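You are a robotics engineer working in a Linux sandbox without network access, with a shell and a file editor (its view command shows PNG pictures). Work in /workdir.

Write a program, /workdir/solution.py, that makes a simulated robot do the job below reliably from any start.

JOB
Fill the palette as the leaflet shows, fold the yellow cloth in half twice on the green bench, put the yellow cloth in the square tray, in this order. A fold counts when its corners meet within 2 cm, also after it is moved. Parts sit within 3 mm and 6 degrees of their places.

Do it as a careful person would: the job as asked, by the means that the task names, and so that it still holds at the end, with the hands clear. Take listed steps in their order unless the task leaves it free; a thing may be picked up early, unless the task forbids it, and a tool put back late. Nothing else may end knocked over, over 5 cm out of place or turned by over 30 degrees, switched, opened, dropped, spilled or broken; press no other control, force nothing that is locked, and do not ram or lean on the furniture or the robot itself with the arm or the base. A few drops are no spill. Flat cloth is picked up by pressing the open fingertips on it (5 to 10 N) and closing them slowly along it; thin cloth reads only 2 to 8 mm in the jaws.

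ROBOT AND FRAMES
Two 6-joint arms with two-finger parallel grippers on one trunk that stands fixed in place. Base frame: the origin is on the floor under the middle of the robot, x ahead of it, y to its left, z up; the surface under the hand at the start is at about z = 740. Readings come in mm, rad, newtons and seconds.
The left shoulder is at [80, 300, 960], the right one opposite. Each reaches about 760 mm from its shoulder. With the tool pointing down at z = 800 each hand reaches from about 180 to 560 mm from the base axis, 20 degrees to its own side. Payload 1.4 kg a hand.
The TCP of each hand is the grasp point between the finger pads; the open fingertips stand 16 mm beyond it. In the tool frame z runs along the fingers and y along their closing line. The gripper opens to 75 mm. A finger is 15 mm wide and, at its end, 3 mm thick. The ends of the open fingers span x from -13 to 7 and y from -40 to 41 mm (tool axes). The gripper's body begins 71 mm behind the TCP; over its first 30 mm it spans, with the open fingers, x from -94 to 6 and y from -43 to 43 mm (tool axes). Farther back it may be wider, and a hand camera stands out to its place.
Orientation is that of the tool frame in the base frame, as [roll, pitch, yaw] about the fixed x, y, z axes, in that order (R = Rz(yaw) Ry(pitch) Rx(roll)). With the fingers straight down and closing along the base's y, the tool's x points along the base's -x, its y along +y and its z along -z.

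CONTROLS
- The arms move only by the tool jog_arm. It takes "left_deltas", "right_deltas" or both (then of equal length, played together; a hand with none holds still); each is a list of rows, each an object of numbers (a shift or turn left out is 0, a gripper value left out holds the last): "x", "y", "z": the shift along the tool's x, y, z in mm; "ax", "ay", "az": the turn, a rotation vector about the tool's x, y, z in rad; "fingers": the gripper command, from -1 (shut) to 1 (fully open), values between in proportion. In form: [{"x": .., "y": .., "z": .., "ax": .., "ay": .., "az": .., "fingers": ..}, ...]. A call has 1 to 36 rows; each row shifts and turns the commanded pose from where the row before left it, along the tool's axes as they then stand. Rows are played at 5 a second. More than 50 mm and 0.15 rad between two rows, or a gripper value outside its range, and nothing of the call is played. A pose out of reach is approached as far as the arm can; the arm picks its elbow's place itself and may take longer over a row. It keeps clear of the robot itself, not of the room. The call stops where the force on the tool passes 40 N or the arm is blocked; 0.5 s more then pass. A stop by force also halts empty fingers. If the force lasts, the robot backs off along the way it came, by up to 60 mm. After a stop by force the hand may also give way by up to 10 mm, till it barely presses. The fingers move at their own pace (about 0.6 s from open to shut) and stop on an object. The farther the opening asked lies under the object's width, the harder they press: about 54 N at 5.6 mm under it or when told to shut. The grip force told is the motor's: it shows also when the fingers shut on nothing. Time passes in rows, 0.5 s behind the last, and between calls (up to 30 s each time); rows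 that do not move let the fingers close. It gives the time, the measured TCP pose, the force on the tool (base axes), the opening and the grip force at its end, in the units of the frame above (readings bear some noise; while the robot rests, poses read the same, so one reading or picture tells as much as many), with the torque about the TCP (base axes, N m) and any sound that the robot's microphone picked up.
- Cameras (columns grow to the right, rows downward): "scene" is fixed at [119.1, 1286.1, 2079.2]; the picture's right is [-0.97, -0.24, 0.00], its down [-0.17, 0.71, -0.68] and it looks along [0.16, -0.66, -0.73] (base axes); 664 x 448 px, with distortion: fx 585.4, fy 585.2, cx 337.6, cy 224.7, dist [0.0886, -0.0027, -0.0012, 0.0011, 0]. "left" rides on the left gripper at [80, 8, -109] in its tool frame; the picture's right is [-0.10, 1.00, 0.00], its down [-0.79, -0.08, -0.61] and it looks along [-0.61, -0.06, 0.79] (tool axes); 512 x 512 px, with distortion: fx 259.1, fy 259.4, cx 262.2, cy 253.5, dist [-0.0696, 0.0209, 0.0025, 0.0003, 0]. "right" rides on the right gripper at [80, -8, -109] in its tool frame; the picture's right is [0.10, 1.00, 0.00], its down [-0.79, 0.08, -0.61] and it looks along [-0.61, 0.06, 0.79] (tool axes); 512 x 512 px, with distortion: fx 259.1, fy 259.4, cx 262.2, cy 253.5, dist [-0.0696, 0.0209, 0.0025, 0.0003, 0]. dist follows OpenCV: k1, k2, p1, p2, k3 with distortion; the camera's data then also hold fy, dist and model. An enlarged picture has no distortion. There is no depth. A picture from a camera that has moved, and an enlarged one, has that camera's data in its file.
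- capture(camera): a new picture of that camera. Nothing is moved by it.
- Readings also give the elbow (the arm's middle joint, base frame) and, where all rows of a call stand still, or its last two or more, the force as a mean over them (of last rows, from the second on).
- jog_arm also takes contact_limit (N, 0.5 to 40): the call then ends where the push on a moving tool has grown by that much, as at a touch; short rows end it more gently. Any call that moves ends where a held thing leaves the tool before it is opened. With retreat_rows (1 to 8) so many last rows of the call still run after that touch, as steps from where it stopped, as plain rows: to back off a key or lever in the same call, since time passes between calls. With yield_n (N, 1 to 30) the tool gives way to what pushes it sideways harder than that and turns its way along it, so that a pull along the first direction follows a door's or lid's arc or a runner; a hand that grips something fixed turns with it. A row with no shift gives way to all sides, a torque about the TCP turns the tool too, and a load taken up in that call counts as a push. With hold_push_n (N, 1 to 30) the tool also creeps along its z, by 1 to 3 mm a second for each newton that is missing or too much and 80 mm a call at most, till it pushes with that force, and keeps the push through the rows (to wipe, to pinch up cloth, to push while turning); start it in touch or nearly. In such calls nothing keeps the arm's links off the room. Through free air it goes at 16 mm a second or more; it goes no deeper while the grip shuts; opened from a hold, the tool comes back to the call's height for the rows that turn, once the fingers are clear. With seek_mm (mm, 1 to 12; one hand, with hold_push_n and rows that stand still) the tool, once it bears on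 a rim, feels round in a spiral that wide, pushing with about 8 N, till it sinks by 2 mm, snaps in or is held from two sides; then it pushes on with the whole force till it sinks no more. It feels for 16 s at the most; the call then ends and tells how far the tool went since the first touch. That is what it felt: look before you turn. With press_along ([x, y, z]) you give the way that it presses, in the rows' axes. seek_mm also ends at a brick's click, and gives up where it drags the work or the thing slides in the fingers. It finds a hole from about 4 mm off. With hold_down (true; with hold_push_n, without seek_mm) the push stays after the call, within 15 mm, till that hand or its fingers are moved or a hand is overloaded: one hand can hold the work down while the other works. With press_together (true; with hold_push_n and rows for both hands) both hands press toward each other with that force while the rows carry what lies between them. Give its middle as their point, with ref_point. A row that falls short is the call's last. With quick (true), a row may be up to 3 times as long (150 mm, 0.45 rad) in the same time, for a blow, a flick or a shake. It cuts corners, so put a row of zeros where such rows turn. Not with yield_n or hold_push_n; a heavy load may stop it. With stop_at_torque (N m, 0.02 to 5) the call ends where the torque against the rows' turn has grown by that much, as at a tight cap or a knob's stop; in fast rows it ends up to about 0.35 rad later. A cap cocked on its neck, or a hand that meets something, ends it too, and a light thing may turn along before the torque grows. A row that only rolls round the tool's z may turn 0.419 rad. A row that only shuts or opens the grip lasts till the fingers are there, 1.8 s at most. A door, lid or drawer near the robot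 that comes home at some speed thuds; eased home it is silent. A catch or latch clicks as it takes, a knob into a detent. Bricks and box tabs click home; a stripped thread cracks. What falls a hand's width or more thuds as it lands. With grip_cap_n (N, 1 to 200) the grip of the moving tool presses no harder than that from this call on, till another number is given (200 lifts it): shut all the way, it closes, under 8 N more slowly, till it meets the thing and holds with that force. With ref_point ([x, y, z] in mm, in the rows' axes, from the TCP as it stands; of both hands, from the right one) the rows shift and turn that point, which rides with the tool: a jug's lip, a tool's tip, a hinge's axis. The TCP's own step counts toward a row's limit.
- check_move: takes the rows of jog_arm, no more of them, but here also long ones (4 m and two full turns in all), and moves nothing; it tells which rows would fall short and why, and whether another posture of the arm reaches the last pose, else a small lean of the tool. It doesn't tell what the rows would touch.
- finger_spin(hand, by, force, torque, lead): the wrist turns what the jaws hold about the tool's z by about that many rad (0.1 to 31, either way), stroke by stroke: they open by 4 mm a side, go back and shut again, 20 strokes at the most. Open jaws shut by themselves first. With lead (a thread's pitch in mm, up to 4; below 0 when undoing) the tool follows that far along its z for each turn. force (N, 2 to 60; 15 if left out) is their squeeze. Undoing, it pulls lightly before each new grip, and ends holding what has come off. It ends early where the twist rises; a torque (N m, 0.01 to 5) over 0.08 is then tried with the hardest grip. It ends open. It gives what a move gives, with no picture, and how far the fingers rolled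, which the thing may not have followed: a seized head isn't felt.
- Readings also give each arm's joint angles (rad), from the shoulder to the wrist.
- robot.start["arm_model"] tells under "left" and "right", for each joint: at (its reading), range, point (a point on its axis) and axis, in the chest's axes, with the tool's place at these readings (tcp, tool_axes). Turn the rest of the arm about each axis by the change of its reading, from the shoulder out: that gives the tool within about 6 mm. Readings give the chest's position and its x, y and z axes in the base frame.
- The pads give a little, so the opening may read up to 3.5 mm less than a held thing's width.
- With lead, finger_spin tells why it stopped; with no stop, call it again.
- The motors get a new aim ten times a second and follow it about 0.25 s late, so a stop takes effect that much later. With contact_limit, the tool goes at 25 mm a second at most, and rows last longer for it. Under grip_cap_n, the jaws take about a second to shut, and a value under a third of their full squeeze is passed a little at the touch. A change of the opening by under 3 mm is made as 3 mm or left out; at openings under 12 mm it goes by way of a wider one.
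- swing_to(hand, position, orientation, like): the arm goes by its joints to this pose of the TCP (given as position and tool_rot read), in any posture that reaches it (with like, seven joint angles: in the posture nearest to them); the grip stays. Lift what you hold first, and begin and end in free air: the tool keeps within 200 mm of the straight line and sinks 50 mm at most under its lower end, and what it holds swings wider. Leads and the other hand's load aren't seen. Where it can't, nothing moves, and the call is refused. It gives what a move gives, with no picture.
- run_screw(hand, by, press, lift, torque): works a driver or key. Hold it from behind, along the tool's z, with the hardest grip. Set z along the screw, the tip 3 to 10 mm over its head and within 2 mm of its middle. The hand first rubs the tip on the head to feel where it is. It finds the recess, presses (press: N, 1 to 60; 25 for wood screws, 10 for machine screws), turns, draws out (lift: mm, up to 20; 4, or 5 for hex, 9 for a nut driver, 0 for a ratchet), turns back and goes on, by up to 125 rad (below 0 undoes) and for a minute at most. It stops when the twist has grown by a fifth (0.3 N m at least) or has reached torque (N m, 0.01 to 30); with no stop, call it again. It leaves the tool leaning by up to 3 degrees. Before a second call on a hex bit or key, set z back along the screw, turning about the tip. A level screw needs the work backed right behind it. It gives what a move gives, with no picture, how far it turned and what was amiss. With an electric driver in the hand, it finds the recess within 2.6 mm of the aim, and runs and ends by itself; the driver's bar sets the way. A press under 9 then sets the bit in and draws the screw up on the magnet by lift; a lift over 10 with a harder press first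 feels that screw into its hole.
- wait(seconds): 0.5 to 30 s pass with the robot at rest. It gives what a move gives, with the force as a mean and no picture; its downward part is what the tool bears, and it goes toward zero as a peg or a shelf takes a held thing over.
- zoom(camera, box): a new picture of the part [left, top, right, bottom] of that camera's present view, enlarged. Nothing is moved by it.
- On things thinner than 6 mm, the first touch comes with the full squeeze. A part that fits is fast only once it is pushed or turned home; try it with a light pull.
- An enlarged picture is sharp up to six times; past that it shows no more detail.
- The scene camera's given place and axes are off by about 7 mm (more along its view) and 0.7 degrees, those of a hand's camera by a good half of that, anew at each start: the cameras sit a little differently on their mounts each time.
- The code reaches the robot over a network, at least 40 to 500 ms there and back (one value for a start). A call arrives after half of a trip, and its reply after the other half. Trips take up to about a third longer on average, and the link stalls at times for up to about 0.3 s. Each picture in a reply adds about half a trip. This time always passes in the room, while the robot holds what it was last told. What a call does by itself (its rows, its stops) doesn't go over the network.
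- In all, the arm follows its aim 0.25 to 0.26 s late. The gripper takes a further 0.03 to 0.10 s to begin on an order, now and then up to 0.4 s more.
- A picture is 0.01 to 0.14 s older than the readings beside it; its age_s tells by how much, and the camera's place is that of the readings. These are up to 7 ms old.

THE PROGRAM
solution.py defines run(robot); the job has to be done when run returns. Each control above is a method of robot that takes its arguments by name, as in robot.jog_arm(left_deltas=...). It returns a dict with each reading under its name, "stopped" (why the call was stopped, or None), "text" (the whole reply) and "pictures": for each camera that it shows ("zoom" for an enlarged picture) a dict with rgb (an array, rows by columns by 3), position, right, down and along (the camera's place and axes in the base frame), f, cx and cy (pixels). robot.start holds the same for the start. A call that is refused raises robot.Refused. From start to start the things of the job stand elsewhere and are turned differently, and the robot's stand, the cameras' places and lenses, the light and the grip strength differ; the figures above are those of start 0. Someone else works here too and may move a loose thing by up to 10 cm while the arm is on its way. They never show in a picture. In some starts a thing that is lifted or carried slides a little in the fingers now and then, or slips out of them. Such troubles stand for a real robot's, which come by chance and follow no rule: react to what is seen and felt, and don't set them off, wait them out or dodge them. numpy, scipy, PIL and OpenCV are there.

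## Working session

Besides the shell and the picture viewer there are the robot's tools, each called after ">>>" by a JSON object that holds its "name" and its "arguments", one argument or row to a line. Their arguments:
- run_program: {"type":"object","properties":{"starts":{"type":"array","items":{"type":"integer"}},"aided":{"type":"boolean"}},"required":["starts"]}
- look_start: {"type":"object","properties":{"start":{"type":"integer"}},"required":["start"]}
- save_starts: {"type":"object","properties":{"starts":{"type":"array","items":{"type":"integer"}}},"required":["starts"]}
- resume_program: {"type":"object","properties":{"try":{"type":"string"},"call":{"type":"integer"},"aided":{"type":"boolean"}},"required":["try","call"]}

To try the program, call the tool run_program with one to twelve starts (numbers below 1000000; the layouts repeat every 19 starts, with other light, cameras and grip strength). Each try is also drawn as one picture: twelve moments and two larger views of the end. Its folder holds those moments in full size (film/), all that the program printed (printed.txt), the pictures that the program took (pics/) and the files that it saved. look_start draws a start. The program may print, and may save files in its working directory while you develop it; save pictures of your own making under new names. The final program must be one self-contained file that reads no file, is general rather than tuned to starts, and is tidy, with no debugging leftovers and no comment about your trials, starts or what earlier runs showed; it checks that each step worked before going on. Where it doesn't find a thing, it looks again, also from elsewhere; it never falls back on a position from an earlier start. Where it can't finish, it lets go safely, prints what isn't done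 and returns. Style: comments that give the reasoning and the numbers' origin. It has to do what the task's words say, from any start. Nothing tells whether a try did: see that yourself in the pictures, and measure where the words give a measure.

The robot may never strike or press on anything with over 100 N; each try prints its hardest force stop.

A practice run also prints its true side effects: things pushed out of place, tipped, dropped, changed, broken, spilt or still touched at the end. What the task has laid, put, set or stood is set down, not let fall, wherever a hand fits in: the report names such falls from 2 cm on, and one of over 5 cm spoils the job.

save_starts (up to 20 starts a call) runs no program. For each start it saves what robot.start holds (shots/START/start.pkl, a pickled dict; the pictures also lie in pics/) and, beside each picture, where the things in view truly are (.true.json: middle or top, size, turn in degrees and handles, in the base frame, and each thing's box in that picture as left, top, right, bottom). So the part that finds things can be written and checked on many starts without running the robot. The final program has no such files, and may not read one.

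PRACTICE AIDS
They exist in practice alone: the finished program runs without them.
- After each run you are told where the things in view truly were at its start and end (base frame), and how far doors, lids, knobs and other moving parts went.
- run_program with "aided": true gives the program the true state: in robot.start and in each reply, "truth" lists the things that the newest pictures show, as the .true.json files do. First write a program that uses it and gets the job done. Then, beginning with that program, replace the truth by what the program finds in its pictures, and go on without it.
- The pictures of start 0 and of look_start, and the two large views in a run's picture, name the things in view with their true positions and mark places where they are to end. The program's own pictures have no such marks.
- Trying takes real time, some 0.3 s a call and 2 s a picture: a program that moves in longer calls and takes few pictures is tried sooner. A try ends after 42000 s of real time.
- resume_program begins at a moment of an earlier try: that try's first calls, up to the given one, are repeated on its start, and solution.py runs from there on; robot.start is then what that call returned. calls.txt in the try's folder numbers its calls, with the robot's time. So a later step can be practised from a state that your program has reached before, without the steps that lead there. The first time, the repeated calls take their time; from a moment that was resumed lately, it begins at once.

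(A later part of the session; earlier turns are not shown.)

```bash
cd /workdir && sed -n 240,545p src/70_fold.py
```

```text
        for arm in sorted(grips, key=lambda arm: holds[arm].end.flat):
            self.catch(arm, grips[arm], holds[arm])
        return True

    def let_go(self, arms, opening=30):
        self.rig.fingers(arms, opening, 2)
        self.rig.move_both({arm: [above(arm, tips_of(arm.pose)[2] + 45, arm.pose)] for arm in arms}, step=20)

    def put_down(self):
        """After a mishap: lowers what the hands still hold onto the middle of the bench, and lets go of it."""
        rig = self.rig
        holding = [arm for arm in rig.arms if arm.opening == 0 and arm.width > 0.3 and tips_of(arm.pose)[2] > BENCH + 60]
        if holding:
            half = np.clip(self.span() / 2, 120, 135) if len(holding) == 2 else 0
            if len(holding) == 1:
                rig.fingers([rig.other(holding[0])], 30, 2)
                step_aside(rig, rig.other(holding[0]), 150)
            rig.play({arm: [arm.within_reach(leaning(arm, self.place + [x, arm.side * half, up], -arm.side * (np.pi / 2 if half else 0), 0.03))
                            for x, up in ((-100, 240), (60, 25))] for arm in holding}, step=30)
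        rig.fingers(rig.arms, 30, 2)
        for arm in sorted(rig.arms, key=lambda arm: -tips_of(arm.pose)[2]):
            step_aside(rig, arm, 50)

    def span(self):
        return norm(tips_of(self.rig.left.pose) - tips_of(self.rig.right.pose))

    def offset(self):
        """How far the middle of the held edge lies to the left of the point midway between the hands."""
        return sum(arm.side * hold.aside for arm, hold in self.holds.items()) / 2

    def holding(self, arm, tips, along=0.0):
        """A hand's pose with the cloth between it and the other one; the held edge is square to the heading `along`."""
        for more, out in EASINGS:
            T = on_tips(tips, rot_y(-out) @ hand_down(along - arm.side * np.pi / 2, max(self.holds[arm].lean, 0.1) + more))
            if self.bench.allows(arm, T, BENCH + 38, 0.05, 0) and extents(arm, T)[len(PARTINGS) // 2] + arm.side * self.line < -17:
                return T
        raise Disturbed("the cloth's place is out of reach")

    def carry(self, half, *stations, step=25, **options):
        """Both hands go through stations (x, height over the bench), `half` to each side of the line."""
        self.rig.move_both({arm: [self.holding(arm, np.array([x, self.line + arm.side * half, BENCH + up])) for x, up in stations]
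                            for arm in self.rig.arms}, step=step, loaded=True, **options)
        if min(arm.width for arm in self.rig.arms) < 0.3:
            raise Disturbed("the cloth slipped out of a hand")

    def hang(self, x):
        """Lifts the cloth clear of the bench and draws its held edge out; gives half the distance between the hands."""
        rig, holds = self.rig, self.holds.values()
        self.line, self.spot, self.missed = self.place[1] - self.offset(), self.place, []
        # Between two flat corners the edge's length is known, and it needn't be pulled taut.
        most = SIDE / 2 + (3 - np.mean([hold.aside for hold in holds])) * all(hold.end.flat for hold in holds)
        half = np.clip(self.span() / 2 - 8, 80, most)
        middle = np.mean([tips_of(arm.pose) for arm in rig.arms], axis=0)
        rig.move_both({arm: [above(arm, BENCH + 70, arm.pose)] for arm in rig.arms}, step=25)
        self.carry(half, (np.clip(middle[0], 330, 430), 190), (x, SIDE + 5), step=35)
        return self.stretch(half, most, x)

    def stretch(self, half, most, x):
        """Takes the hands apart till the cloth between them is taut, or till half of their distance is `most`."""
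        # The joints give about 1.5 mm a newton, so hands that stay 5 mm behind pull with some 3 N.
        while half - self.span() / 2 < 5.5 and half < most:
            step = min(13, most - half)
            half += step
            self.line -= step * (half > SIDE / 2)  # more than a side is drawn out away from the palette
            self.carry(half, (x, SIDE + 5))
        report('  hang'); note('  half', round(self.span() / 2), round(most), [round(h.aside) for h in self.holds.values()])  #dev
        return min(half, self.span() / 2 + 1)

    # ---- spreading

    def swing(self, half, hem, way, *stations):
        """Swings the hanging cloth down away from the robot (way 1) or toward it, so that it trails out flat behind x = hem."""
        self.carry(half, (hem - way * 30, 310), step=35)
        self.rig.wait(0.5)
        # A hem that touches down steeply or slowly may roll under.
        self.carry(half, *[(hem + way * along, up) for along, up in ((60, 275), *stations)], step=45, quick=True)

    def lay_out(self, half, way):
        """Lays all of the hanging cloth down, and lets go; a far hem is kept within easy reach."""
        hem = self.place[0] - SIDE / 2 if way > 0 else min(self.place[0] + SIDE / 2, 565)
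        self.swing(half, hem, way, (190, 150), (250, 65))
        self.carry(half, (hem + way * 280, 30), step=30)
        report('  laid')  #dev
        self.used = [tips_of(arm.pose) for arm in self.rig.arms]
        self.let_go(self.rig.arms)

    def take_edge(self):
        """If the cloth lies about open, takes its near edge or else its far one by the corners; gives the way to lay it, or None."""
        frame = self.cloth.frame()
        if self.cloth.area < 0.58 * SIDE ** 2:
            return None

        def take_corners(points, way, shortest, longest):
            corners = [self.cloth.corner_near(point, 55) for point in points]
            if not all(corner and corner.doubt < 3 and self.is_fresh(corner.point) for corner in corners):
                return False
            line = corners[1].point - corners[0].point
            inward = {arm: level(heading(line) - way * (np.pi / 2 - arm.side * np.pi / 4)) for arm in self.rig.arms}
            return shortest < norm(line) < longest and self.take({arm: Hold(End(corner.point, inward[arm], 1, True, corner.height), way * arm.side * np.pi / 4)
                                                                  for arm, corner in zip(self.rig.arms, corners)})

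        if take_corners(frame[[3, 0]], -1, SIDE - 20, SIDE + 20):
            return -1
        # Hung from its far corners, the cloth drops what is turned under at its near ones. Every other time, any ends may serve.
        self.far_next = not self.far_next
        return 1 if self.far_next and take_corners(frame[[2, 1]], 1, 255, SIDE + 40) else None

    def spread(self):
        """Takes the cloth by the two ends that promise most."""
        self.rounds += 1
        print(f"Spreading the cloth, which covers {self.cloth.area / SIDE ** 2:.0%} of its size.")
        way = self.take_edge() or next((way for holds, way in self.pairs() if self.take(holds)), None)
        return self.fetch() if way is None else self.hang_and_lay(way)

    def hang_and_lay(self, way):
        """Hangs up the cloth that the hands hold. From clean near corners it is folded, else it is laid out along `way`."""
        clean = way < 0 and all(hold.end.flat and arm.width < ONE_LAYER for arm, hold in self.holds.items())
        x = self.hem if clean else self.place[0] - 100 * way
        half = self.hang(x)
        # An edge that falls short of its length has a pleat in one of the grips.
        if clean and half + np.mean([hold.aside for hold in self.holds.values()]) > SIDE / 2 - 10 and self.fold_once(half):
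            return
        # Opposite corners are laid more than a side apart, so that they aren't taken together again.
        self.lay_out(self.stretch(half, SIDE / 2 + 14, x), way)

    def take_any(self, arm, near):
        """Pinches what lies a little inside the outline, near a place."""
        rig, cloth = self.rig, self.cloth
        depth = depth_inside(cloth.mask, cloth.grid.cell)[cloth.mask]
        for inside, opening in ((40, 46), (27, 40), (48, 50)):
            site = min(cloth.points[depth > min(inside, depth.max() - 5)], key=lambda point: norm(point - near))
            site = at_height(site, self.floor_at(site))
            grips = self.grips_for({arm: Hold(End(site, level(-arm.side * 0.9), 0), aside=0)})
            if grips is None:
                continue
            rig.move(arm, above(arm, BENCH + 80), above(arm, BENCH + 80, grips[arm]), opening=opening)
            pinch(rig, arm, grips[arm], opening, PRESS + 2)
            rig.play({arm: [above(arm, BENCH + 35, arm.pose)]}, step=12)
            if arm.width > 1.2:
                self.folded = False
                return site
            self.let_go([arm])
        raise Disturbed("the jaws don't catch the cloth")

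    def fetch(self):
        """Lifts the cloth out of the tray, or from where two hands can't get at it, and lays it down across its place."""
        rig, place = self.rig, self.place
        arm = rig.left if self.cloth.middle[1] > place[1] - 60 else rig.right
        side = np.array([0, arm.side, 0])
        rig.move(rig.other(arm), above(rig.other(arm)), parked(rig.other(arm)))
        site = self.take_any(arm, self.cloth.frame()[3])
        stations = ((site, 200), (place - side * 50 - [70, 0, 0], 380), (place - [50, 0, 0], 250), (place + side * 120, 30))
        rig.move(arm, *[leaning(arm, at_height(point, BENCH + up), yaw_of(arm.pose)) for point, up in stations], step=35)
        self.used, self.missed, self.spot = [], [], place
        self.let_go([arm])
        report('   trailed'); scene_at(self.rig, self.place + [-50, 0, 60], 600)  #dev

    # ---- the first fold

    def sight_hem(self, guesses, reach):
        """The hem's corners ({arm: point}); None if one isn't there."""
        inward = unit(np.subtract(*guesses.values()))
        corners = {arm: self.sight_corner(arm, guess, inward * arm.side, np.cross(inward, UP), reach) for arm, guess in guesses.items()}
        return None if any(corner is None for corner in corners.values()) else corners

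    def over_hem(self, corners, half, *stations, step=20):
        """Both hands take their corners through stations (how far these are short of the hem's corners, height over the bench)."""
        left, right = self.rig.arms
        along = heading(corners[left] - corners[right]) - np.pi / 2
        middle = (corners[left] + corners[right]) / 2
        paths = {arm: [self.holding(arm, at_height(middle, hold.floor) + rot_z(along) @ [short + FLAP + hold.opening - BITE, arm.side * half - self.offset() + STAGGER, up], along)
                       for short, up in stations] for arm, hold in self.holds.items()}
        self.rig.move_both(paths, step=step)
        return {arm: path[-1] for arm, path in paths.items()}

    def lay_hem(self, half):
        """Lays the lower half of the hanging cloth away from the robot, and comes back over it; gives the hem's corners or None."""
        arms, hem = self.rig.arms, self.hem
        self.swing(half, hem, 1, (160, 155))
        self.carry(half, (hem + 215, 100), (hem + 185, 112), (hem + 148, 110), step=24)
        report('  back')  #dev
        corners = self.sight_hem({arm: np.array([hem + 5, self.place[1] + arm.side * SIDE / 2, BENCH]) for arm in arms}, 60)
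        if corners is None:
            return None
        line = corners[arms[0]] - corners[arms[1]]
        if abs(norm(line) - SIDE) > 18 or abs(line[0]) > 55:
            note('  bad hem', line)  #dev
            return None
        # Cloth doesn't slide on cloth, so the fold has to roll to its place while the upper half is still in the air.
        self.over_hem(corners, half, (60, 98), (40, 74))
        report('  near')  #dev
        return self.sight_hem(corners, 36) or corners

    def let_unroll(self, poses, way):
        """Lets go of borders with the fingers pointing ahead, so that their loops open before their rims touch down."""
        rig = self.rig
        poses = {arm: arm.within_reach(pitched(T, -way, 0.6)) for arm, T in poses.items()}
        rig.move_both({arm: [T] for arm, T in poses.items()}, step=12)
        rig.settle(poses, 2, 2)
        report('  over'); note('   tips', [tips_of(arm.pose) for arm in rig.arms], 'floor', [round(self.holds[a].floor) for a in rig.arms])  #dev
        # The hind finger stands while the jaws open.
        poses = {arm: arm.within_reach(shifted(T, T[:3, 1] * np.sign(T[:3, 1] @ way) * 18)) for arm, T in poses.items()}
        rig.move_both({arm: [T] for arm, T in poses.items()}, step=18, opening=40)
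        poses = {arm: arm.within_reach(shifted(T, -T[:3, 2] * 30)) for arm, T in poses.items()}
        rig.move_both({arm: [T, above(arm, BENCH + 65, T)] for arm, T in poses.items()}, step=15)

    def fold_once(self, half):
        """Lays the lower half of the hanging cloth on the bench and the upper half onto it; tells whether it could."""
        rig = self.rig
        TAG[0] = 'fold1'  #dev
        for _ in range(2):
            corners = self.lay_hem(half)
            if corners:
                break
            self.carry(half, (self.hem + 140, 200), (self.hem + 20, SIDE + 20), step=35)
            rig.wait(1.0)
        else:
            return False
        way = unit(corners[rig.left] - corners[rig.right])
        far = np.cross(way, UP)
        self.let_unroll(self.over_hem(corners, half, (20, 44), (9, 25), (0, 8), step=14), -far)
        report('DROPPED')  #dev
        self.folded, self.rounds, self.spot = True, 0, at_height([self.hem + 75, self.place[1]], BENCH)
        self.tries[0] += 1
        for arm in rig.arms:
            iron(rig, self.bench, arm, corners[arm] - way * arm.side * 23, -far)
        say('fold1')  #dev
        return True

    # ---- checking a fold, and undoing it

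    def corner_on(self, arm):
        """The folded cloth's near corner on a hand's side, and the direction in which it points."""
        way, far = self.cloth.axes()
        return self.cloth.frame()[3 if arm is self.rig.left else 0], unit(way * arm.side - far)

    def see_corners(self, arm, lean):
        """The corners that lie together there, the top one first, as a close look shows them; or None."""
        corner, outward = self.corner_on(arm)
        poses = (above(arm, BENCH + 55, camera_on(arm, hand_down(heading(-outward) + turn, lean), corner, 190, (0, -0.35)))
                 for turn in (0, 0.3, -0.3, 0.6, -0.6, 0.9, -0.9))
        T = next((T for T in poses if self.bench.allows(arm, T, BENCH + 45, 0.04)), None)
        if T is None:
            return None
        self.rig.move(arm, T, opening=JAW)
        return stacked_corners(self.rig.look(arm, corner, 170), corner, outward)

    def make_way(self, arm):
        self.rig.move(arm, above(arm, BENCH + 130, shifted(arm.goal, [0, arm.side * max(0, 330 - arm.side * arm.goal[1, 3]), 0])))

    def gap_at(self, arm, tuck=0.0):
        """How far apart the corners lie that ought to meet at the folded cloth's near corner on a hand's side.

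        One picture is taken from outside and one from above. A kink or a stain may pass for a rim in one, so the better counts.
        Where a corner that falls short may be tucked under, its tip lies `tuck` times as far back as it shows.
        """
        gaps, far = [], self.cloth.axes()[1]
        self.make_way(self.rig.other(arm))
        for lean in (0.28, 0.0):
            points = self.see_corners(arm, lean)
            if points is not None:
                self.top_corner, ray = at_height(points[0], BENCH), unit(points[0] - (arm.pose @ arm.mount)[:3, 3])
                across = points - np.outer(points @ ray, ray)  # a picture doesn't tell how far away they are
                gaps.append(max(norm(across[:, None] - across).max(), tuck * np.ptp(points @ far)))
        note('  GAP', arm.name, np.round(gaps), 'log', len(LOG) - 1); DEV_GAP(gaps)  #dev
        return min(gaps, default=np.inf)

    def stack_gap(self):
        """How far apart the four corners lie. A top corner that falls a little short is often curled up, and is stroked out once."""
        gap = self.gap_at(self.rig.left)
        if 14.5 < gap < 32 and not self.stroked:
            self.stroked = True
            way, far = self.cloth.axes()
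            iron(self.rig, self.bench, self.rig.left, self.top_corner, unit(way - far))
            say('stroke')  #dev
            gap = self.gap_at(self.rig.left)
        return gap

    def top_hold(self, arm, turn, height, spare=0.0):
        """A hold on the top corner of those that a hand's camera looks at; they lie `height` above the floor."""
        corner, outward = self.corner_on(arm)
        points = self.see_corners(arm, 0.28 if self.holds else 0.0)  # leant, the hand stays clear of one that holds the cloth
        top, last = (corner, corner) if points is None else points[:2]
        note('  top', top, 'last', last, points is None, 'log', len(LOG) - 1)  #dev
        top = top if norm(top - last) < 45 else last  # farther in, it is only the end of a wrinkle
        return Hold(End(at_height(last, BENCH), -outward, 1, True, self.floor_at(corner) - BENCH + height), turn).on_top(top, spare)

    def fold_anew(self):
        """Takes the two upper corners of the doubled cloth as they were held for the fold."""
        holds = {}
        for arm in self.rig.arms:
            self.make_way(self.rig.other(arm))
            holds[arm] = self.top_hold(arm, -arm.side * np.pi / 4, 1.5)
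        return self.hang_and_lay(-1) if self.take(holds) else self.fetch()

    def open_up(self):
        """Undoes both folds: takes the two upper corners, which are neighbours, by the edge between them, and lays the cloth out."""
        rig, (way, far) = self.rig, self.cloth.axes()
        left, right = rig.arms
        self.make_way(right)
        hold = self.top_hold(left, np.pi / 4, 4, 4)
        rig.move(left, above(left), parked(left))
        if not self.take({right: hold}):
            return self.fetch()
        # Turned back along the diagonal, the top corner lays bare the next one. The hand leans away, to make room.
        site = tips_of(right.pose) - UP * 22
```

```bash
cd /workdir && cat src/35_bench.py src/60_clothsee.py
```

```text
# ------------------------------------------------------------------ the bench

# Under white light the bench has a hue of 85 to 110 degrees and a saturation near 0.18; board
# and tray have 30 to 35 and 0.4 to 0.55, the cloth 37 to 50 (60 in a glare) and 0.6 or more.
TIPS = np.array([1.0, 0.0, 16.0])  # the middle of the fingertips' ends, in tool axes


def hue_and_saturation(colour):
    hsv = cv2.cvtColor(np.asarray(colour, np.float32).reshape(-1, 1, 3), cv2.COLOR_RGB2HSV).reshape(np.shape(colour))
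    return hsv[..., 0], hsv[..., 1]


def materials(view):
    """Masks of the bench's green, of wood and of the cloth's yellow."""
    hue, saturation = hue_and_saturation(blur(view.colour, 0.7))
    clear = view.clear_of_hand()
    green = (hue > 62) & (hue < 135) & (saturation > 0.085) & (saturation < 0.32)
    yellow = (hue < 64) & (saturation > np.interp(hue, [33, 38, 50], [1.0, 0.55, 0.38]))
    wood = (hue > 27) & (hue < 42) & (saturation > 0.25) & (saturation < 0.66) & ~yellow
    return green & clear, wood & clear, yellow & clear


def depth_inside(mask, cell):
    """How far (mm) each cell of a mask lies from its edge."""
    return cv2.distanceTransform(mask.astype(np.uint8), cv2.DIST_L2, cv2.DIST_MASK_PRECISE) * cell


def largest_part(mask):
    labels, count = ndimage.label(mask)
    return labels == np.bincount(labels.ravel(), minlength=2)[1:].argmax() + 1


def on_tips(point, R):
    """The TCP pose that puts the fingertips at a point."""
    return pose(point - R @ TIPS, R)


def tips_of(T):
    return apply(T, TIPS)


class Bench:
    """Maps of the bench, from pictures that both hands take from high above it."""

    grid = Grid((100, -600), (860, 760), 3.0)

    def __init__(self, views, palette):
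        self.views, grid = views, self.grid
        votes = np.zeros((5,) + grid.shape)
        for view in views:
            green, wood, yellow = materials(view)
            # At half a pan's height, a cell is free air if bench or board shows behind it.
            for index, (mask, height) in enumerate([(green, 0), (wood, 9), (yellow, 5), (green | wood, 14), (view.clear_of_hand(), 14)]):
                votes[index] += view.from_above(mask, grid, BENCH + height)
        green, self.wood, yellow, free = votes[:4] > 0.5 * np.maximum(votes[4], 1)
        self.bare = ndimage.binary_opening(votes[0] > 0.5, iterations=2)
        self.cloth = largest_part(ndimage.binary_opening(yellow, iterations=2))
        self.to_cloth = depth_inside(~self.cloth, grid.cell)
        points = grid.points(PALETTE_TOP)
        local = apply(inverse(palette), points)
        self.palette = within(local[..., 0], local[..., 1], np.add(PALETTE_HALF, 4))
        x, y = points[..., 0], points[..., 1]
        self.near = np.percentile(np.where(green, x, np.inf).min(1)[green.any(1)], 30)
        self.right_end = np.percentile(np.where(green, y, np.inf).min(0)[green.any(0)], 30)
        # All else that stands there is either large, as the leaflet and the shelves are, or may be a pan.
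        standing = ~free & ~self.palette & (self.to_cloth > 6)
        solid = depth_inside(depth_inside(~standing, grid.cell) < 7, grid.cell) > 40
        self.large = depth_inside(~solid, grid.cell) < 36
        self.small = standing & ~self.large & (x > self.near)
        self.far = ndimage.minimum_filter1d(np.where(self.large & (x > 450), x, x.max()).min(1), 11)

    def has_room(self, points):
        """Whether points are clear of what stands at the back; the leaflet leans back by 0.73 mm a mm."""
        far = np.interp(points[:, 1], self.grid.low[1] + np.arange(len(self.far)) * self.grid.cell, self.far)
        return np.all(points[:, 0] < far + 0.6 * (points[:, 2] - BENCH))

    def allows(self, arm, T, floor=BENCH + 30, margin=0.05, opening=JAW):
        """Whether the arm reaches T, with the hand's body above `floor` and all of the hand in free room."""
        body = apply(T, hand_points(opening)[4:])
        return body[:, 2].min() > floor and hand_is_clear(arm, T, BENCH - 25, margin, opening) and self.has_room(body)


def survey(rig, palette):
    """Looks over the whole bench with both hands, near to far, and parks them."""
    views = []
    rig.move_both({arm: [above(arm)] for arm in rig.arms}, opening=JAW)
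    for x, z, lean in ((250, 1020, 0.0), (380, 1000, 0.15), (460, 1020, 0.42)):
        rig.move_both({arm: [pose([x, y, z], hand_down(0, lean))] for arm, y in zip(rig.arms, (330, -180))})
        views += [rig.look(arm) for arm in rig.arms]
    rig.move(rig.right, parked(rig.right))
    return Bench(views, palette)


def above(arm, height=BENCH + 130, T=None):
    """A pose, or the present one, raised till the fingertips are at a height; far out it also draws back."""
    low = arm.goal if T is None else T
    T = shifted(low, UP * max(0, height - tips_of(low)[2]))
    while arm.slack(T) < 0.02 and norm(T[:2, 3] - arm.base[:2]) > 300:
        T = shifted(T, -5 * level(heading(T[:3, 3] - arm.base)))
    return T if arm.slack(T) >= 0 else arm.within_reach(low)


def draw_back(rig):
    """Raises both hands, and takes those that are near the middle out toward their own sides."""
    rig.move_both({arm: [above(arm, BENCH + 100)] for arm in rig.arms})
    rig.move_both({arm: [above(arm, BENCH + 130, shifted(arm.goal, [0, arm.side * max(0, 200 - arm.side * arm.goal[1, 3]), 0]))] for arm in rig.arms})


def step_aside(rig, arm, by):
    """After a mishap: lifts a hand off what it is at and takes it toward its own side, as far as it gets."""
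    arm.aim = arm.read
    for shift in ([0, arm.side * 8, 45], [0, arm.side * by, 30]):
        rig.play({arm: [arm.within_reach(shifted(arm.pose, shift))]}, step=25)


def hover(rig, bench, arm, point, distance, turn=0.0):
    """Brings a hand's camera to look at a point from as steeply above as it gets; tells whether it could."""
    outward = heading(point - arm.base)
    for lean in np.arange(0, 0.9, 0.08):
        for yaw in (turn, turn + 0.9, turn - 0.9, 1.7, -1.7):
            T = camera_on(arm, hand_down(outward + yaw, lean, outward), point, distance, (0, -0.55))
            if tips_of(T)[2] > BENCH + 70 and bench.allows(arm, T, BENCH + 90, 0.08):
                rig.move(arm, above(arm, min(tips_of(T)[2], BENCH + 100)), T)
                return True
    return False


def leaning(arm, tips, yaw, margin=0.08):
    """The fingertips at a point, the hand turned to `yaw` and leant outward no more than the reach needs."""
    for lean in np.arange(0, 1.5, 0.05):
        T = on_tips(tips, hand_down(yaw, lean, heading(tips - arm.base)))
        if arm.slack(T) > margin:
            return T
    raise Disturbed("a point is out of reach")


def yaw_of(T):
    return heading(np.cross(T[:3, 1], UP))


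def stances(bench, arm, tips, across):
    """The poses with the fingertips on a point and the jaws closing along a heading, each with its cost."""
    for yaw in (across - np.pi / 2, across + np.pi / 2):
        for lean in np.arange(-0.49, 0.71, 0.07):
            T = on_tips(tips, hand_down(yaw, lean))
            if bench.allows(arm, T, BENCH + 25, 0.07) and arm.slack(shifted(T, UP * 35)) > 0.02:
                yield abs(lean) + 0.2 * abs(arm.joints(T)[5]), T


def stance(bench, arm, tips, across):
    return min(stances(bench, arm, tips, across), key=lambda each: each[0], default=(0, None))[1]


def eased(arm, T):
    """A stance, leant about its closing line till the arm has room to press and to lift there."""
    for lean in sorted(np.arange(-6, 7) * 0.05, key=abs):
        leant = on_tips(tips_of(T), T[:3, :3] @ rot_y(lean))
        if min(arm.slack(shifted(leant, UP * up)) for up in (-5, 25)) > 0.04:
            return leant
    raise Disturbed("a point is out of reach")


def pitched(T, way, angle):
    """A pose turned about its fingertips, so that the hand leans toward a level direction."""
    return on_tips(tips_of(T), rot(np.cross(UP, way) * angle) @ T[:3, :3])


def tilt_for(step, opening):
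    """The tilt at which one fingertip stands `step` mm lower than the other; by 0.17 rad the cloth is caught."""
    return np.clip(np.arctan2(step, opening + 3), -0.06, 0.17)


def bearing(arm, T, force):
    """The pose to command, so that the soft joints hold the hand at T while its fingertips bear on something with a force."""
    q = arm.motors_for(T)
    levers = np.array([tips_of(arm.forward(q + turn)) - tips_of(arm.forward(q)) for turn in np.eye(6) * 1e-4]) / 1e-4
    return arm.true_of(arm.forward(q + levers @ force / 1000 / STIFFNESS))


def pinch(rig, arm, T, opening, force, way=None, step=0.0, lead=None):
    """Presses the open fingertips on cloth from close above, and shuts them slowly along it.

    A level hand takes only the top layer. To take all layers at a rim that is `step` mm thick, the
    outer finger is kept that much lower, on the bench, and ploughs `way` toward the inner one.
    """
    way = level(heading(T[:3, 1])) if way is None else way
    T = pitched(T, -way, tilt_for(step, opening))
    rig.move(arm, shifted(T, UP * 10), step=20, opening=opening)
    rig.settle({arm: shifted(T, UP * 10)}, 1.5, 3)
    rig.play({arm: [shifted(T, -UP * 2)]}, step=6)
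    # A command that only goes down would also push the hand some 20 mm away from its shoulder.
    push = 0 * UP if lead is None else way * lead - UP * force * 0.85
    if lead is not None:
        rig.play({arm: [bearing(arm, T, push)]}, step=6, loaded=True)
    down, forward, axis = np.array([-UP, way * (step != 0), np.cross(way, UP)]) @ T[:3, :3]

    def press(widths, turns):
        rows = [row(forward * go / 2, axis * turn, width) for width, turn, go in zip(widths, turns, -np.diff(widths, prepend=widths[0]))]
        return rig.send({arm: rows}, hold_push_n=force, press_along=down.tolist(), ref_point=TIPS.tolist())

    press([opening] * (7 if lead is None else 4), [0] * 7)  # the soft joints take two seconds to build up the push, and tilt the hand as they do
    down_at = arm.pose
    for _ in range(3):
        widths = [opening, *np.linspace(opening, 0, int(opening / 4) + 1), 0]  # the jaws mangle steps under 3 mm
        tilt = np.arcsin(arm.pose[2, 1] * np.sign(arm.pose[:3, 1] @ way))
        stopped = press(widths, np.diff([tilt] + [tilt_for(step, width) for width in widths]))
        # The robot takes a ridge that shifts in the jaws for a thing that it has lost, and stops.
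        if "left the tool" not in (stopped or ""):
            break
        opening = arm.width
    arm.opening, arm.aim = 0, arm.read_of(bearing(arm, arm.pose, push))
    return down_at


def iron(rig, bench, arm, rim, way):
    """Strokes the top layer flat along `way` and out over a rim: the hind finger holds the cloth while the jaws open."""
    widths, force = np.linspace(14, JAW, 13), 6.0
    T = stance(bench, arm, rim + way * (12 - JAW / 2), heading(way))
    if T is None:
        raise Disturbed("the cloth's rim is out of reach")
    # The stroke tilts the hand by 0.05 rad onto the front finger; if that bears the more, it drags all of the cloth along.
    T = pitched(shifted(T, -way * np.ptp(widths) / 2), -way, 0.06)
    rig.move(arm, above(arm, rim[2] + 45), above(arm, rim[2] + 45, T), shifted(T, UP * 16), opening=widths[0])
    rig.settle({arm: shifted(T, UP * 16)}, 2, 2)
    rig.play({arm: [T]}, step=6)
    rig.play({arm: [bearing(arm, shifted(T, UP * 2), -UP * force * 0.85)]}, step=6, loaded=True)
    down, forward, axis = np.array([-UP, way, np.cross(way, UP)]) @ T[:3, :3]
    for part in ([widths[0]] * 4, [*widths, JAW]):
        a = arm.pose  #dev
        rows = [row(forward * go / 2, axis * 0.03 * go / np.ptp(widths), width) for width, go in zip(part, np.diff(part, prepend=part[0]))]
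        rig.send({arm: rows}, hold_push_n=force, press_along=down.tolist(), ref_point=TIPS.tolist())
    tl = lambda P: round(float(np.arcsin(P[2, 1] * np.sign(P[:3, 1] @ way))), 3); note('  IRON', arm.name, tl(a), tl(arm.pose), 'down', tips_of(a) - tips_of(T), 'slid', tips_of(arm.pose) - tips_of(a), 'lean', round(np.arccos(-T[2, 2]), 2)); report('   swept')  #dev
    arm.opening, arm.aim = JAW, arm.read_of(bearing(arm, arm.pose, -UP * force * 0.85))
    rig.play({arm: [above(arm, tips_of(arm.pose)[2] + 12, arm.pose)]}, step=10)
    rig.move(arm, above(arm, rim[2] + 55, arm.pose))


def draw_cloth_aside(rig, bench, height):
    """Takes the cloth where it is widest, and draws it to a bare place away from the pans."""
    grid, points = bench.grid, bench.grid.points(BENCH)
    middle = points[np.unravel_index(depth_inside(bench.cloth, grid.cell).argmax(), grid.shape)]
    taken = depth_inside(bench.bare | (bench.to_cloth < 12), grid.cell) < 12
    # A hidden pan most likely lies under the cloth's side that is toward the palette.
    cost = 2.0 * taken + (bench.to_cloth < 35) * np.clip(0.3 + (points[..., 1] - middle[1]) / 100, 0, 1.5)
    moves = []
    for by in (length * level(angle) for length in (70, 100, 130) for angle in np.arange(0, 2 * np.pi, 0.25)):
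        for arm in rig.arms:
            if norm((middle + by - arm.base)[:2]) < 540 and 270 < (middle + by)[0] < 510:
                moves.append((grid.sample(cost, points[bench.cloth] + by).mean() + norm(middle - arm.base) / 5000, arm, by))
    _, arm, by = min(moves, key=lambda move: move[0], default=(0, None, None))
    T = arm and stance(bench, arm, middle, heading(cv2.PCACompute(points[bench.cloth], None)[1][0]) + np.pi / 2)
    if T is None:
        raise Disturbed("the hand can't get at the cloth")
    note('aside', arm.name, middle, by)  #dev
    rig.move(rig.other(arm), above(rig.other(arm)), parked(rig.other(arm)))
    rig.move(arm, above(arm), above(arm, BENCH + 90, T), opening=55)
    pinch(rig, arm, T, 55, 5.0)
    rig.play({arm: [leaning(arm, middle + share * by + UP * z, yaw_of(T)) for share, z in ((0, height), (1, height), (1, 12))]}, step=25)
    rig.fingers([arm], 55)
    rig.move(arm, above(arm), parked(arm))


# ------------------------------------------------------------------ seeing the cloth

SIDE = 308.0           # of the square cloth, measured on pictures of it spread out
CLOTH_TOP = BENCH + 1.5


class Tip:
    """A point of the cloth's outline in one picture, as it would lie if it were flat on the bench."""

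    def __init__(self, view, one, other):
        """`one` and `other` are the outline's points on its two sides, from the tip outward."""
        lines = []
        for side in (one[3:], other[3:]):
            middle = side.mean(0)
            along = np.linalg.svd(side - middle)[2][0]
            lines.append((middle, along * np.sign(along @ (side[-1] - side[0]))))
        (a, self.first), (b, self.second) = lines
        meet = a + self.first * np.linalg.lstsq(np.column_stack([self.first, -self.second]), b - a, rcond=None)[0][0]
        self.blunt = norm(meet - one[0])
        self.bent = max(np.std(np.cross(side - middle, along)[:, 2]) for side, (middle, along) in zip((one[3:], other[3:]), lines))
        self.point = meet if self.blunt < 3 else one[0]
        self.inward = unit(self.first + self.second)
        self.angle = np.arccos(np.clip(self.first @ self.second, -1, 1))
        self.view = view
        # A real corner that lies flat is square, straight to 0.25 mm and sharp to 1.5 mm; the end of a fold is rounder.
        self.doubt = (abs(self.angle - np.pi / 2) / (35 * DEG) + max(0, self.bent - 0.25) / 0.5 + max(0, self.blunt - 1.5) / 1.5)


def tips_in(view, reach=22):
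    """The pointed parts of the cloth's outline, each judged by `reach` mm on both sides."""
    yellow = cv2.morphologyEx(materials(view)[2].astype(np.uint8), cv2.MORPH_OPEN, np.ones((2, 2), np.uint8))
    clear = cv2.erode(view.clear_of_hand().astype(np.uint8), np.ones((5, 5), np.uint8), borderValue=0)
    tips = []
    for contour in cv2.findContours(yellow, cv2.RETR_EXTERNAL, cv2.CHAIN_APPROX_NONE)[0]:
        if cv2.contourArea(contour) < 1000:
            continue
        pixels = ndimage.gaussian_filter1d(contour[:, 0].astype(float), 1.0, axis=0, mode="wrap")
        points = view.on_plane(pixels, CLOTH_TOP)
        run = np.r_[0, np.cumsum(norm(np.diff(points, axis=0)))]
        steps = np.arange(0, run[-1], 1.0)
        free = np.interp(steps, run, sample(clear, pixels)) > 0.99
        points = np.column_stack([np.interp(steps, run, column) for column in points.T])
        sense = np.sign(np.cross(points, np.roll(points, -1, axis=0))[:, 2].sum())
        turn = 0
        for span in (reach // 3, reach):
            back, ahead = points - np.roll(points, span, axis=0), np.roll(points, -span, axis=0) - points
            turn = turn + sense * np.arctan2(np.cross(back, ahead)[:, 2], (back * ahead).sum(1)) / 2
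        peaks = (turn == ndimage.maximum_filter1d(turn, reach, mode="wrap")) & (turn > 45 * DEG)
        for index in np.flatnonzero(peaks & ndimage.minimum_filter1d(free, reach + 1, mode="wrap")):
            sides = [(index + way * np.arange(reach)) % len(points) for way in (-1, 1)]
            tips.append(Tip(view, *(points[side[free[side]]] for side in sides)))
    return tips


def crossing(sightings):
    """Where the rays (view, point on the bench) meet, and by how much they miss that place."""
    across = [np.eye(3) - np.outer(ray, ray) for ray in (unit(point - view.pose[:3, 3]) for view, point in sightings)]
    points = [point for _, point in sightings]
    lowest = 0.003 * np.outer(UP, UP)  # a lone ray ends on the bench
    meet = np.linalg.solve(sum(across) + lowest, sum(A @ point for A, point in zip(across, points)) + lowest @ points[0])
    return meet, max(norm(A @ (meet - point)) for A, point in zip(across, points))


class Corner:
    """Where the rays to some tips meet, and how doubtful it is that a real corner lies flat there."""

    def __init__(self, tips):
        self.point, self.miss = crossing([(tip.view, tip.point) for tip in tips])
        self.height = self.point[2] - CLOTH_TOP
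        self.inward = unit(sum(tip.inward for tip in tips))
        lone = len({tip.view.arm for tip in tips}) == 1
        self.doubt = np.median([tip.doubt for tip in tips]) + max(0, self.height - 6) / 15 + 0.7 * lone
        self.point[2] = BENCH


class End:
    """A place to take the cloth by: a `flat` corner, or else something pointed. Its merit tells how likely a corner is in it."""

    def __init__(self, point, inward, merit, flat=False, height=0.0):
        self.point, self.inward, self.merit, self.flat, self.height = point, inward, merit, flat, max(height, 0)

    def forms(self):
        """A flat corner whose edge the hand doesn't get at can still be taken like any pointed end."""
        return [self, End(self.point, self.inward, self.merit, False, self.height)] if self.flat else [self]


class Cloth:
    """The cloth as pictures from several places show it."""

    grid = Grid((100, -600), (800, 600), 2.0)

    def __init__(self, views):
        grid = self.grid
        yellow, other = np.zeros((2,) + grid.shape)
        for view in views:
            mask = ndimage.binary_fill_holes(materials(view)[2])
            yellow += view.from_above(mask, grid, CLOTH_TOP)
            other += view.from_above(view.clear_of_hand(4) & ~mask, grid, CLOTH_TOP)
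        self.mask = ndimage.binary_fill_holes(largest_part(ndimage.binary_opening(yellow > other + 0.4, iterations=2)))
        self.points = grid.points(BENCH)[self.mask]
        self.area = len(self.points) * grid.cell ** 2
        if self.area < 4000:
            raise Disturbed("the cloth is nowhere to be seen")
        self.middle = self.points.mean(0)
        self.whole = (yellow + other)[ndimage.binary_dilation(self.mask, iterations=2)].min() > 0.3
        to_cloth = depth_inside(~self.mask, grid.cell)
        tips = sorted((tip for view in views for tip in tips_in(view) if grid.sample(to_cloth, tip.point[None])[0] < 25), key=lambda tip: tip.doubt)
        self.corners = []
        while tips:
            same = [tips.pop(0)]
            for tip in sorted(tips, key=lambda tip: norm(tip.point - same[0].point)):
                joined = Corner(same + [tip])
                if all(tip.view is not each.view for each in same) and tip.inward @ same[0].inward > 0.6 and joined.miss < 5 and -12 < joined.height < 50:
                    same.append(tip)
                    tips.remove(tip)
            if all(norm(Corner(same).point - corner.point) > 12 for corner in self.corners):
                self.corners.append(Corner(same))

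    def frame(self):
        """The corners of the smallest rectangle round the cloth: near right, far right, far left, near left."""
        box = np.array([at_height(xy, BENCH) for xy in cv2.boxPoints(cv2.minAreaRect(self.points[:, :2].astype(np.float32)))])
        return np.array(sorted(box, key=lambda corner: heading(corner - box.mean(0))))

    def axes(self):
        """The directions of the frame's sides: to the left, and away from the robot."""
        frame = self.frame()
        way = unit(frame[2] + frame[3] - frame[0] - frame[1])
        return way, np.cross(way, UP)

    def lies_as(self, length, width):
        """Whether the outline fills a rectangle of about that size; the round of a fold adds some millimetres."""
        frame = self.frame()
        sides = np.sort(norm(frame[:2] - frame[1:3]))
        return np.abs(sides - [width + 5, length + 5]).max() < 25 and self.area > 0.8 * sides.prod()

    def corner_near(self, point, within):
        return min((corner for corner in self.corners if norm(corner.point - point) < within), key=lambda corner: corner.doubt, default=None)

    def ends(self):
        """Flat corners, the narrow lobes that the corners of a heap roll up into, and what else is pointed."""
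        grid, places, ends = self.grid, self.grid.points(BENCH), []
        # A disc of 30 mm radius that is moved about in the outline gets within 13 mm of a square corner.
        core = depth_inside(self.mask, grid.cell) > 30
        beyond = (depth_inside(~core, grid.cell) - 30) * self.mask
        labels, count = ndimage.label(beyond > 4)
        for cell in ndimage.maximum_position(beyond, labels, range(1, count + 1)):
            if beyond[cell] > 15 and core.any():
                point = places[cell]
                last = places[(labels == labels[cell]) & (beyond > beyond[cell] - 15)].mean(0)
                inward = unit(min(places[core], key=lambda place: norm(place - last)) - last)
                ends.append(End(last + inward * ((point - last) @ inward), inward, np.interp(beyond[cell], [15, 24, 45], [0.8, 1.2, 1.5])))
        for corner in self.corners:
            wedge = corner.point + 55 * np.array([level(heading(corner.inward) + turn) for turn in (-0.5, 0, 0.5)])
            flat = corner.doubt < 2 and grid.sample(self.mask, wedge).min() > 0.5
            merit = np.interp(corner.doubt, [0.6, 2, 6], [1.5, 0.6, 0.2]) if flat else np.interp(corner.doubt, [2, 6], [0.5, 0.2])
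            rivals = [end for end in ends if norm(end.point - corner.point) < 35]
            if all(end.merit < merit + 0.3 * flat for end in rivals):
                ends = [end for end in ends if end not in rivals] + [End(corner.point, corner.inward, merit, flat, corner.height)]
        return ends


def see_cloth(rig, middle):
    """Both hands look down on the cloth, on its near part and on its far part."""
    draw_back(rig)
    for _ in range(3):
        views = []
        for x in np.clip(middle[0] + np.array([-105, 10]), [255, 300], [400, 470]):
            places = {arm: np.array([x, np.clip(middle[1], -130, 130) + arm.side * 150, 1000]) for arm in rig.arms}
            rig.move_both({arm: [leaning(arm, place, 0.0)] for arm, place in places.items()}, opening=JAW)
            views += [rig.look(arm, middle, 470) for arm in rig.arms]
        cloth = Cloth(views)
        if cloth.whole and norm(cloth.middle - middle) < 110:
            break
        middle = cloth.middle
    return cloth


def yellow_near(view, point, reach):
    """The places level with a point, and within a reach of it, at which a picture shows the nearest piece of cloth."""
    grid, z = Grid(point - reach, point + reach, 0.6), max(point[2], CLOTH_TOP)
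    places = grid.points(z)
    distance = norm(places - point)
    yellow = ndimage.binary_opening(view.from_above(materials(view)[2], grid, z) > 0.5, iterations=2) & (distance < reach)
    labels, _ = ndimage.label(yellow)
    return places[yellow & (labels == labels.flat[np.where(yellow, distance, np.inf).argmin()])]


def outermost(view, point, outward, reach, band=np.inf):
    """The cloth's last point along a direction, near a point and within a band about the line through it; or None."""
    places = yellow_near(view, point, reach)
    places = places[abs((places - point) @ np.cross(UP, outward)) < band]
    if len(places) < 50:
        return None
    along = places @ outward
    last = places[along > along.max() - 0.7].mean(0)
    return last if norm(last - point) < reach - 4 else None


def rims_in(view, yellow):
    """Mask of the thin lines and sharp steps in the cloth; stains and shadows are softer or shorter."""
    bright = view.colour[..., :2].sum(2)
    bright = bright / np.sqrt(blur(bright, 6) + 20)  # grain grows with the root of the brightness
    x, y = np.mgrid[-9:10, -9:10]
    fine, soft = np.zeros((2,) + bright.shape)
    for angle in np.arange(12) * np.pi / 12:
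        for lines, width in ((fine, 1.2), (soft, 3.0)):
            across, along = (x * np.cos(angle) + y * np.sin(angle)) / width, (y * np.cos(angle) - x * np.sin(angle)) / 3.5
            bell = np.exp(-(across ** 2 + along ** 2) / 2)
            kernel = bell * (across ** 2 - (bell * across ** 2).sum() / bell.sum()) / bell.sum()
            np.maximum(lines, abs(cv2.filter2D(bright, -1, kernel)), out=lines)
    labels, _ = ndimage.label(fine > 2 * np.median(fine[yellow]) + 0.3 * ndimage.maximum_filter(soft, 5), np.ones((3, 3)))
    lengths = np.array([0] + [np.hypot(*[part.stop - part.start for part in box]) for box in ndimage.find_objects(labels)])
    return (lengths > 26)[labels]


def stacked_corners(view, corner, outward):
    """The corners that a close picture shows where several ought to meet, the top one first; None if no flat one lies on top.

    The top corner is the tip of the outermost wedge of cloth that no rim crosses. The others show in the outline.
    """
    tint = blur(view.colour[..., 0] - view.colour[..., 2], 0.8)  # the cloth tints the shadow beside it, but only faintly
    yellow = materials(view)[2] & (tint > 0.3 * ndimage.maximum_filter(tint, 9)) & (tint > 0.17 * ndimage.maximum_filter(tint, 45))
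    yellow = ndimage.binary_fill_holes(largest_part(ndimage.binary_opening(yellow, iterations=2)))
    if not yellow.any():
        return None
    grid, z = Grid(corner - 100, corner + 100, 0.5), CLOTH_TOP + 4
    places = grid.points(z)
    cloth, hidden = view.from_above(yellow, grid, z) > 0.5, view.from_above(view.clear_of_hand(4), grid, z) < 0.5
    disc = cv2.getStructuringElement(cv2.MORPH_ELLIPSE, (31, 31))  # a stain at the rim bites a notch out of the outline
    whole = cv2.morphologyEx(cloth.astype(np.uint8), cv2.MORPH_CLOSE, disc)
    smooth = cloth & (view.from_above(rims_in(view, yellow), grid, z) < 0.3)
    wedge = np.zeros((281, 281), np.float32)
    cv2.fillConvexPoly(wedge, np.int32([140.5 - cells * level(heading(outward) + turn)[:2] for cells, turn in ((0, 0), (124, -0.42), (124, 0.42))]), 1)
    fits = smooth & (cv2.filter2D((~smooth & ~hidden).astype(np.float32), -1, wedge) < 2.5)
    if not fits.any():
        return None
    columns, rows = max(cv2.findContours(whole, cv2.RETR_EXTERNAL, cv2.CHAIN_APPROX_NONE)[0], key=len)[:, 0].T
    outline, share = places[rows, columns], blur(whole, 5)[rows, columns]
    seen = ~ndimage.binary_dilation(hidden, iterations=8)[rows, columns] & (norm(outline - corner) < 55)
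    if not seen.any():
        return None
    # Cloth fills half of the ring round a point of a straight edge, a quarter of that round a corner.
    sharp = seen & (share == ndimage.minimum_filter1d(share, 25, mode="wrap")) & (share < 0.42)
    top, last = (points[(points @ outward).argmax()] for points in (places[fits], outline[seen]))
    return np.vstack([top + outward * 1.5, last, outline[sharp]])
```

```bash
cd /workdir && for s in runs/063_start*; do echo "== $s"; cat $s/story.txt; done
```

```text
== runs/063_start10
pans(t0,r0,tr0) pans(t60,r63,tr0) s s F1 
 fold1 9,9,-2 | -1,4,1 ch[13/13|12] ch[5/4|12] F2 
 fold2 5,5,0 | 7,6,13 | 14,-1,12 = 18 
 iron2 4,5,1 | 5,8,10 | 10,3,10 = 14 st[14/9|14] T v70 
 tray 4,3,0 | 3,6,10 | 5,5,12 = 13 in[11/8|13] 
 DONE true 14 real 1125
 open r-1.5:3.2 
 bared 5,4,0 | -7,48,8 l-1.5:2.0 s s ! s s s ! s s F1 
 fold1 -25,-16,0 | -5,8,17 ch[32/32|29] anew l-1.5:2.0 r-1.5:2.2 F1 | real 3001
== runs/063_start14
pans(t0,r0,tr0) s s F1 ! ! ch[9/1|13] ch[47/37|13] anew l-1.5:2.7 r-1.5:2.3 F1 s ! s s s s ! s s F1 
 fold1 5,11,7 | 8,14,2 ch[10/10|16] ch[17/17|16] F2 
 fold2 4,12,2 | 7,1,15 | 9,4,18 = 20 
 iron2 4,12,2 | 10,2,12 | 7,5,14 = 16 st[14/12|16] T v52 
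 tray 0,3,4 | 3,-16,16 | 0,-18,21 = 27 in[24/26|27] open r-1.5:3.4 
 bared -1,3,3 | 0,9,-4 l-1.5:2.3 s ! s | real 3006
== runs/063_start19
pans(t0,r0,tr0) pans(t71,r74,tr0) s s F1 
 fold1 2,2,10 | -1,7,1 ch[10/4|10] ch[8/7|10] F2 
 fold2 1,3,8 | 1,8,10 | 1,-1,11 = 12 
 iron2 1,3,7 | 0,8,9 | -1,2,10 = 12 st[6/4|12] T v70 
 tray 0,4,5 | -5,7,8 | -8,0,9 = 12 in[8/8|12] 
 DONE true 12 real 1191
 open r-1.5:2.2 
 bared 0,4,6 | -87,186,-15 l-1.5:4.2 s F1 s ! s s s F1 
 fold1 8,2,-1 | -14,24,-2 ch[17/13|27] ch[30/13|27] F2 
 fold2 10,3,1 | -18,-10,5 | 0,-9,18 = 31 | real 3006
== runs/063_start2
pans(t0,r0,tr0) s s F1 
 fold1 5,4,3 | 18,9,2 ch[6/4|20] ch[10/10|20] F2 
 fold2 -11,-5,1 | 6,29,3 | -4,9,10 = 38 
 iron2 -11,-6,0 | -1,33,5 | -6,14,8 = 40 st[34/36|40] open r-1.5:2.1 
 bared -12,-5,0 | -83,189,-25 l-1.5:0.0 l-0.5:2.3 s F1 
 fold1 3,4,5 | -14,12,-1 ch[7/6|18] ch[20/19|18] F2 
 fold2 5,6,1 | 8,4,12 | 28,6,4 = 28 
 iron2 6,6,1 | 8,4,12 | 25,8,5 = 26 st[26/26|26] 
 stroke 5,6,1 | 7,4,10 | 18,10,5 = 21 st[20/42|21] open r-1.5:3.4 
 bared 6,7,6 | -17,-1,-31 l-1.5:2.5 s F1 
 fold1 1,-3,2 | 8,-13,7 ch[4/2|16] ch[11/9|16] F2 
 fold2 0,3,1 | -3,10,18 | 6,-15,7 = 28 
 iron2 1,3,1 | -9,12,13 | 8,-11,6 = 29 st[10/14|29] T v70 
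 tray 1,1,1 | -17,8,5 | 4,-15,7 = 31 in[22/21|31] | real 3000
== runs/063_start21
pans(t0,r0,tr0) s s F1 
 fold1 5,10,5 | -7,9,0 ch[11/11|12] ch[11/11|12] F2 
 fold2 2,10,1 | 7,34,0 | 13,20,7 = 34 
 iron2 1,9,2 | 5,33,2 | 12,21,8 = 33 st[34/32|33] open r-1.5:2.1 
 bared 1,10,1 | -144,147,-29 l-1.5:0.0 l-0.5:1.8 s F1 
 fold1 1,0,3 | 15,11,21 ch[4/1|28] ch[58/21|28] anew l-1.5:2.9 r-1.5:2.3 s s s s s s F1 
 fold1 -6,-5,-8 | 14,9,26 ch[9/7|30] ch[21/17|30] F2 
 fold2 -3,-6,-5 | 9,18,-6 | -2,-2,13 = 29 
 iron2 -3,-7,-4 | 6,18,-5 | -8,-3,5 = 27 | real 3000
== runs/063_start25
pans(t0,r0,tr0) pans(t53,r61,tr0) s ! s s F1 
 fold1 4,4,1 | -1,5,0 ch[5/6|5] ch[6/6|5] F2 
 fold2 3,3,1 | -2,8,6 | 3,3,7 = 10 
 iron2 3,4,1 | -2,11,2 | 3,10,4 = 11 st[5/5|11] T v52 
 tray 1,1,1 | -5,14,5 | -7,2,8 = 15 in[13/15|15] 
 DONE true 16 real 1156
 open r-1.5:4.1 
 bared 0,1,2 | -15,27,20 l-1.5:2.2 s s s s s s F1 
 fold1 23,11,-17 | -1,9,-3 ch[44/35|30] anew l-1.5:2.6 r-1.5:2.6 | real 3006
== runs/063_start28
pans(t0,r0,tr0) s s F1 
 fold1 4,6,1 | 2,6,2 ch[1/1|7] ch[7/6|7] F2 
 fold2 1,5,1 | 3,16,12 | 9,1,18 = 20 
 iron2 1,4,1 | 1,18,6 | 2,14,15 = 20 st[9/7|20] T v52 
 tray -2,1,2 | -3,13,16 | -3,9,20 = 22 in[10/7|22] 
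 DONE true 22 real 1169
 open r-1.5:2.2 
 bared -1,2,1 | -25,-9,13 ! fetch s s s F1 s s F1 
 fold1 21,7,1 | -5,5,-1 ch[33/35|22] anew l-1.5:0.0 l-0.5:3.7 r-1.5:0.0 r-0.5:1.8 s | real 3001
== runs/063_start38
pans(t0,r0,tr0) pans(t56,r64,tr0) s s F1 
 fold1 5,6,-6 | -4,7,-2 ch[28/17|9] ch[9/9|9] F2 
 fold2 3,6,2 | 4,-6,23 | 9,-20,21 = 32 
 iron2 2,6,1 | 0,3,4 | 2,-6,10 = 15 st[15/15|15] 
 stroke 3,5,1 | 0,2,4 | -1,-5,7 = 12 st[14/12|12] T v70 
 tray 0,5,2 | -2,5,5 | -4,-7,9 = 14 in[16/14|14] 
 DONE true 14 real 1151
 open r-1.5:2.2 
 bared 1,5,2 | -118,178,-52 l-1.5:2.4 s F1 
 fold1 -3,-5,1 | 7,-1,2 ch[15/7|7] ch[29/12|7] F2 
 fold2 -17,-15,0 | -16,6,5 | -24,-14,7 = 28 
 iron2 -15,-16,0 | -17,4,0 | -24,-12,8 = 28 st[19/18|28] 
 stroke -15,-17,0 | -17,4,0 | -25,-12,6 = 28 st[19/19|28] open r-1.5:2.8 
 bared -15,-14,0 | -121,168,-58 l-1.5:2.6 s F1 
 fold1 2,-3,9 | -1,14,3 ch[14/8|14] ch[16/12|14] F2 
 fold2 1,4,2 | 2,6,4 | 4,-7,6 = 13 
 iron2 1,4,2 | 1,6,3 | -2,-4,6 = 10 st[10/11|10] T v52 | real 3009
== runs/063_start44
pans(t0,r0,tr0) pans(t53,r61,tr0) s s F1 
 fold1 -2,-7,1 | 2,14,2 ch[11/6|14] ch[20/14|14] F2 ! ch[11/4|14] ch[21/14|14] F2 
 fold2 0,0,1 | -10,18,16 | -8,-4,32 = 33 
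 iron2 0,0,1 | -16,24,7 | -14,6,16 = 29 st[18/18|29] 
 stroke 0,0,1 | -16,24,3 | -18,7,11 = 29 st[16/16|29] T v52 
 tray -1,1,2 | -15,3,20 | -11,-11,23 = 27 in[17/15|27] 
 DONE true 28 real 1240
 open r-1.5:2.5 
 bared 0,0,2 | -123,166,-36 l-1.5:2.3 s F1 
 fold1 19,0,2 | 2,2,2 ch[38/34|19] anew l-1.5:3.5 r-1.5:4.3 s s s s s | real 3004
== runs/063_start47
pans(t0,r0,tr0) s s F1 
 fold1 2,5,2 | 0,6,2 ch[1/1|6] ch[6/7|6] F2 
 fold2 -1,2,3 | 4,19,2 | 1,9,7 = 19 
 iron2 0,2,3 | 3,19,1 | 4,17,6 = 19 st[18/5|19] T v52 
 tray -1,1,2 | -3,11,11 | -3,0,12 = 15 in[14/14|15] 
 DONE true 16 real 1163
 open r-1.5:7.8 
 bared -2,2,2 | -4,24,12 ! fetch s s s s s s | real 3008
== runs/063_start6
pans(t0,r0,tr0) pans(t57,r61,tr0) s s F1 
 fold1 7,8,3 | 0,7,2 ch[11/10|11] ch[7/6|11] F2 
 fold2 4,7,1 | 4,23,1 | 2,10,5 = 23 
 iron2 4,8,1 | 3,23,0 | 4,21,2 = 23 st[21/23|23] 
 stroke 4,7,1 | 2,23,0 | 1,22,3 = 23 st[3/2|23] T v70 
 tray 1,4,1 | -3,16,0 | -4,14,4 = 16 in[3/2|16] 
 DONE true 16 real 1204
 open r-1.5:4.0 
 bared 3,3,1 | -16,34,-16 ! fetch s s s F1 
 fold1 3,2,1 | -1,11,1 ch[6/5|11] ch[10/10|11] F2 
 fold2 0,5,1 | -6,2,6 | -7,-2,10 = 13 
 iron2 0,6,1 | -6,3,5 | -9,-2,10 = 15 st[12/7|15] T v52 
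 tray -3,3,2 | -6,-3,16 | -8,-20,27 = 34 in[20/23|34] open r-1.5:2.1 
 bared -2,3,2 | -106,163,-17 | real 3019
== runs/063_start9
pans(t0,r0,tr0) s s F1 
 fold1 5,9,1 | 0,8,2 ch[10/10|10] ch[9/8|10] F2 
 fold2 1,7,1 | 4,4,10 | 9,-4,10 = 16 
 iron2 0,5,1 | 3,3,6 | 5,-4,9 = 13 st[13/26|13] T v70 
 tray -2,3,1 | -1,3,5 | -4,-8,9 = 13 in[13/11|13] 
 DONE true 14 real 1120
 open r-1.5:3.1 
 bared -1,3,2 | -4,43,1 l-1.5:2.5 s s F1 
 fold1 1,4,-2 | -1,9,4 ch[7/3|9] ch[11/10|9] F2 
 fold2 2,3,0 | -16,11,13 | -8,-3,20 = 23 
 iron2 2,4,0 | -19,11,9 | -19,0,13 = 25 st[11/12|25] T v52 
 tray 20,4,-4 | 1,10,3 | -3,-12,3 = 28 in[21/23|28] open r-1.5:3.1 
 bared 18,5,-9 | -1,16,-7 l-1.5:1.6 s | real 3022
```

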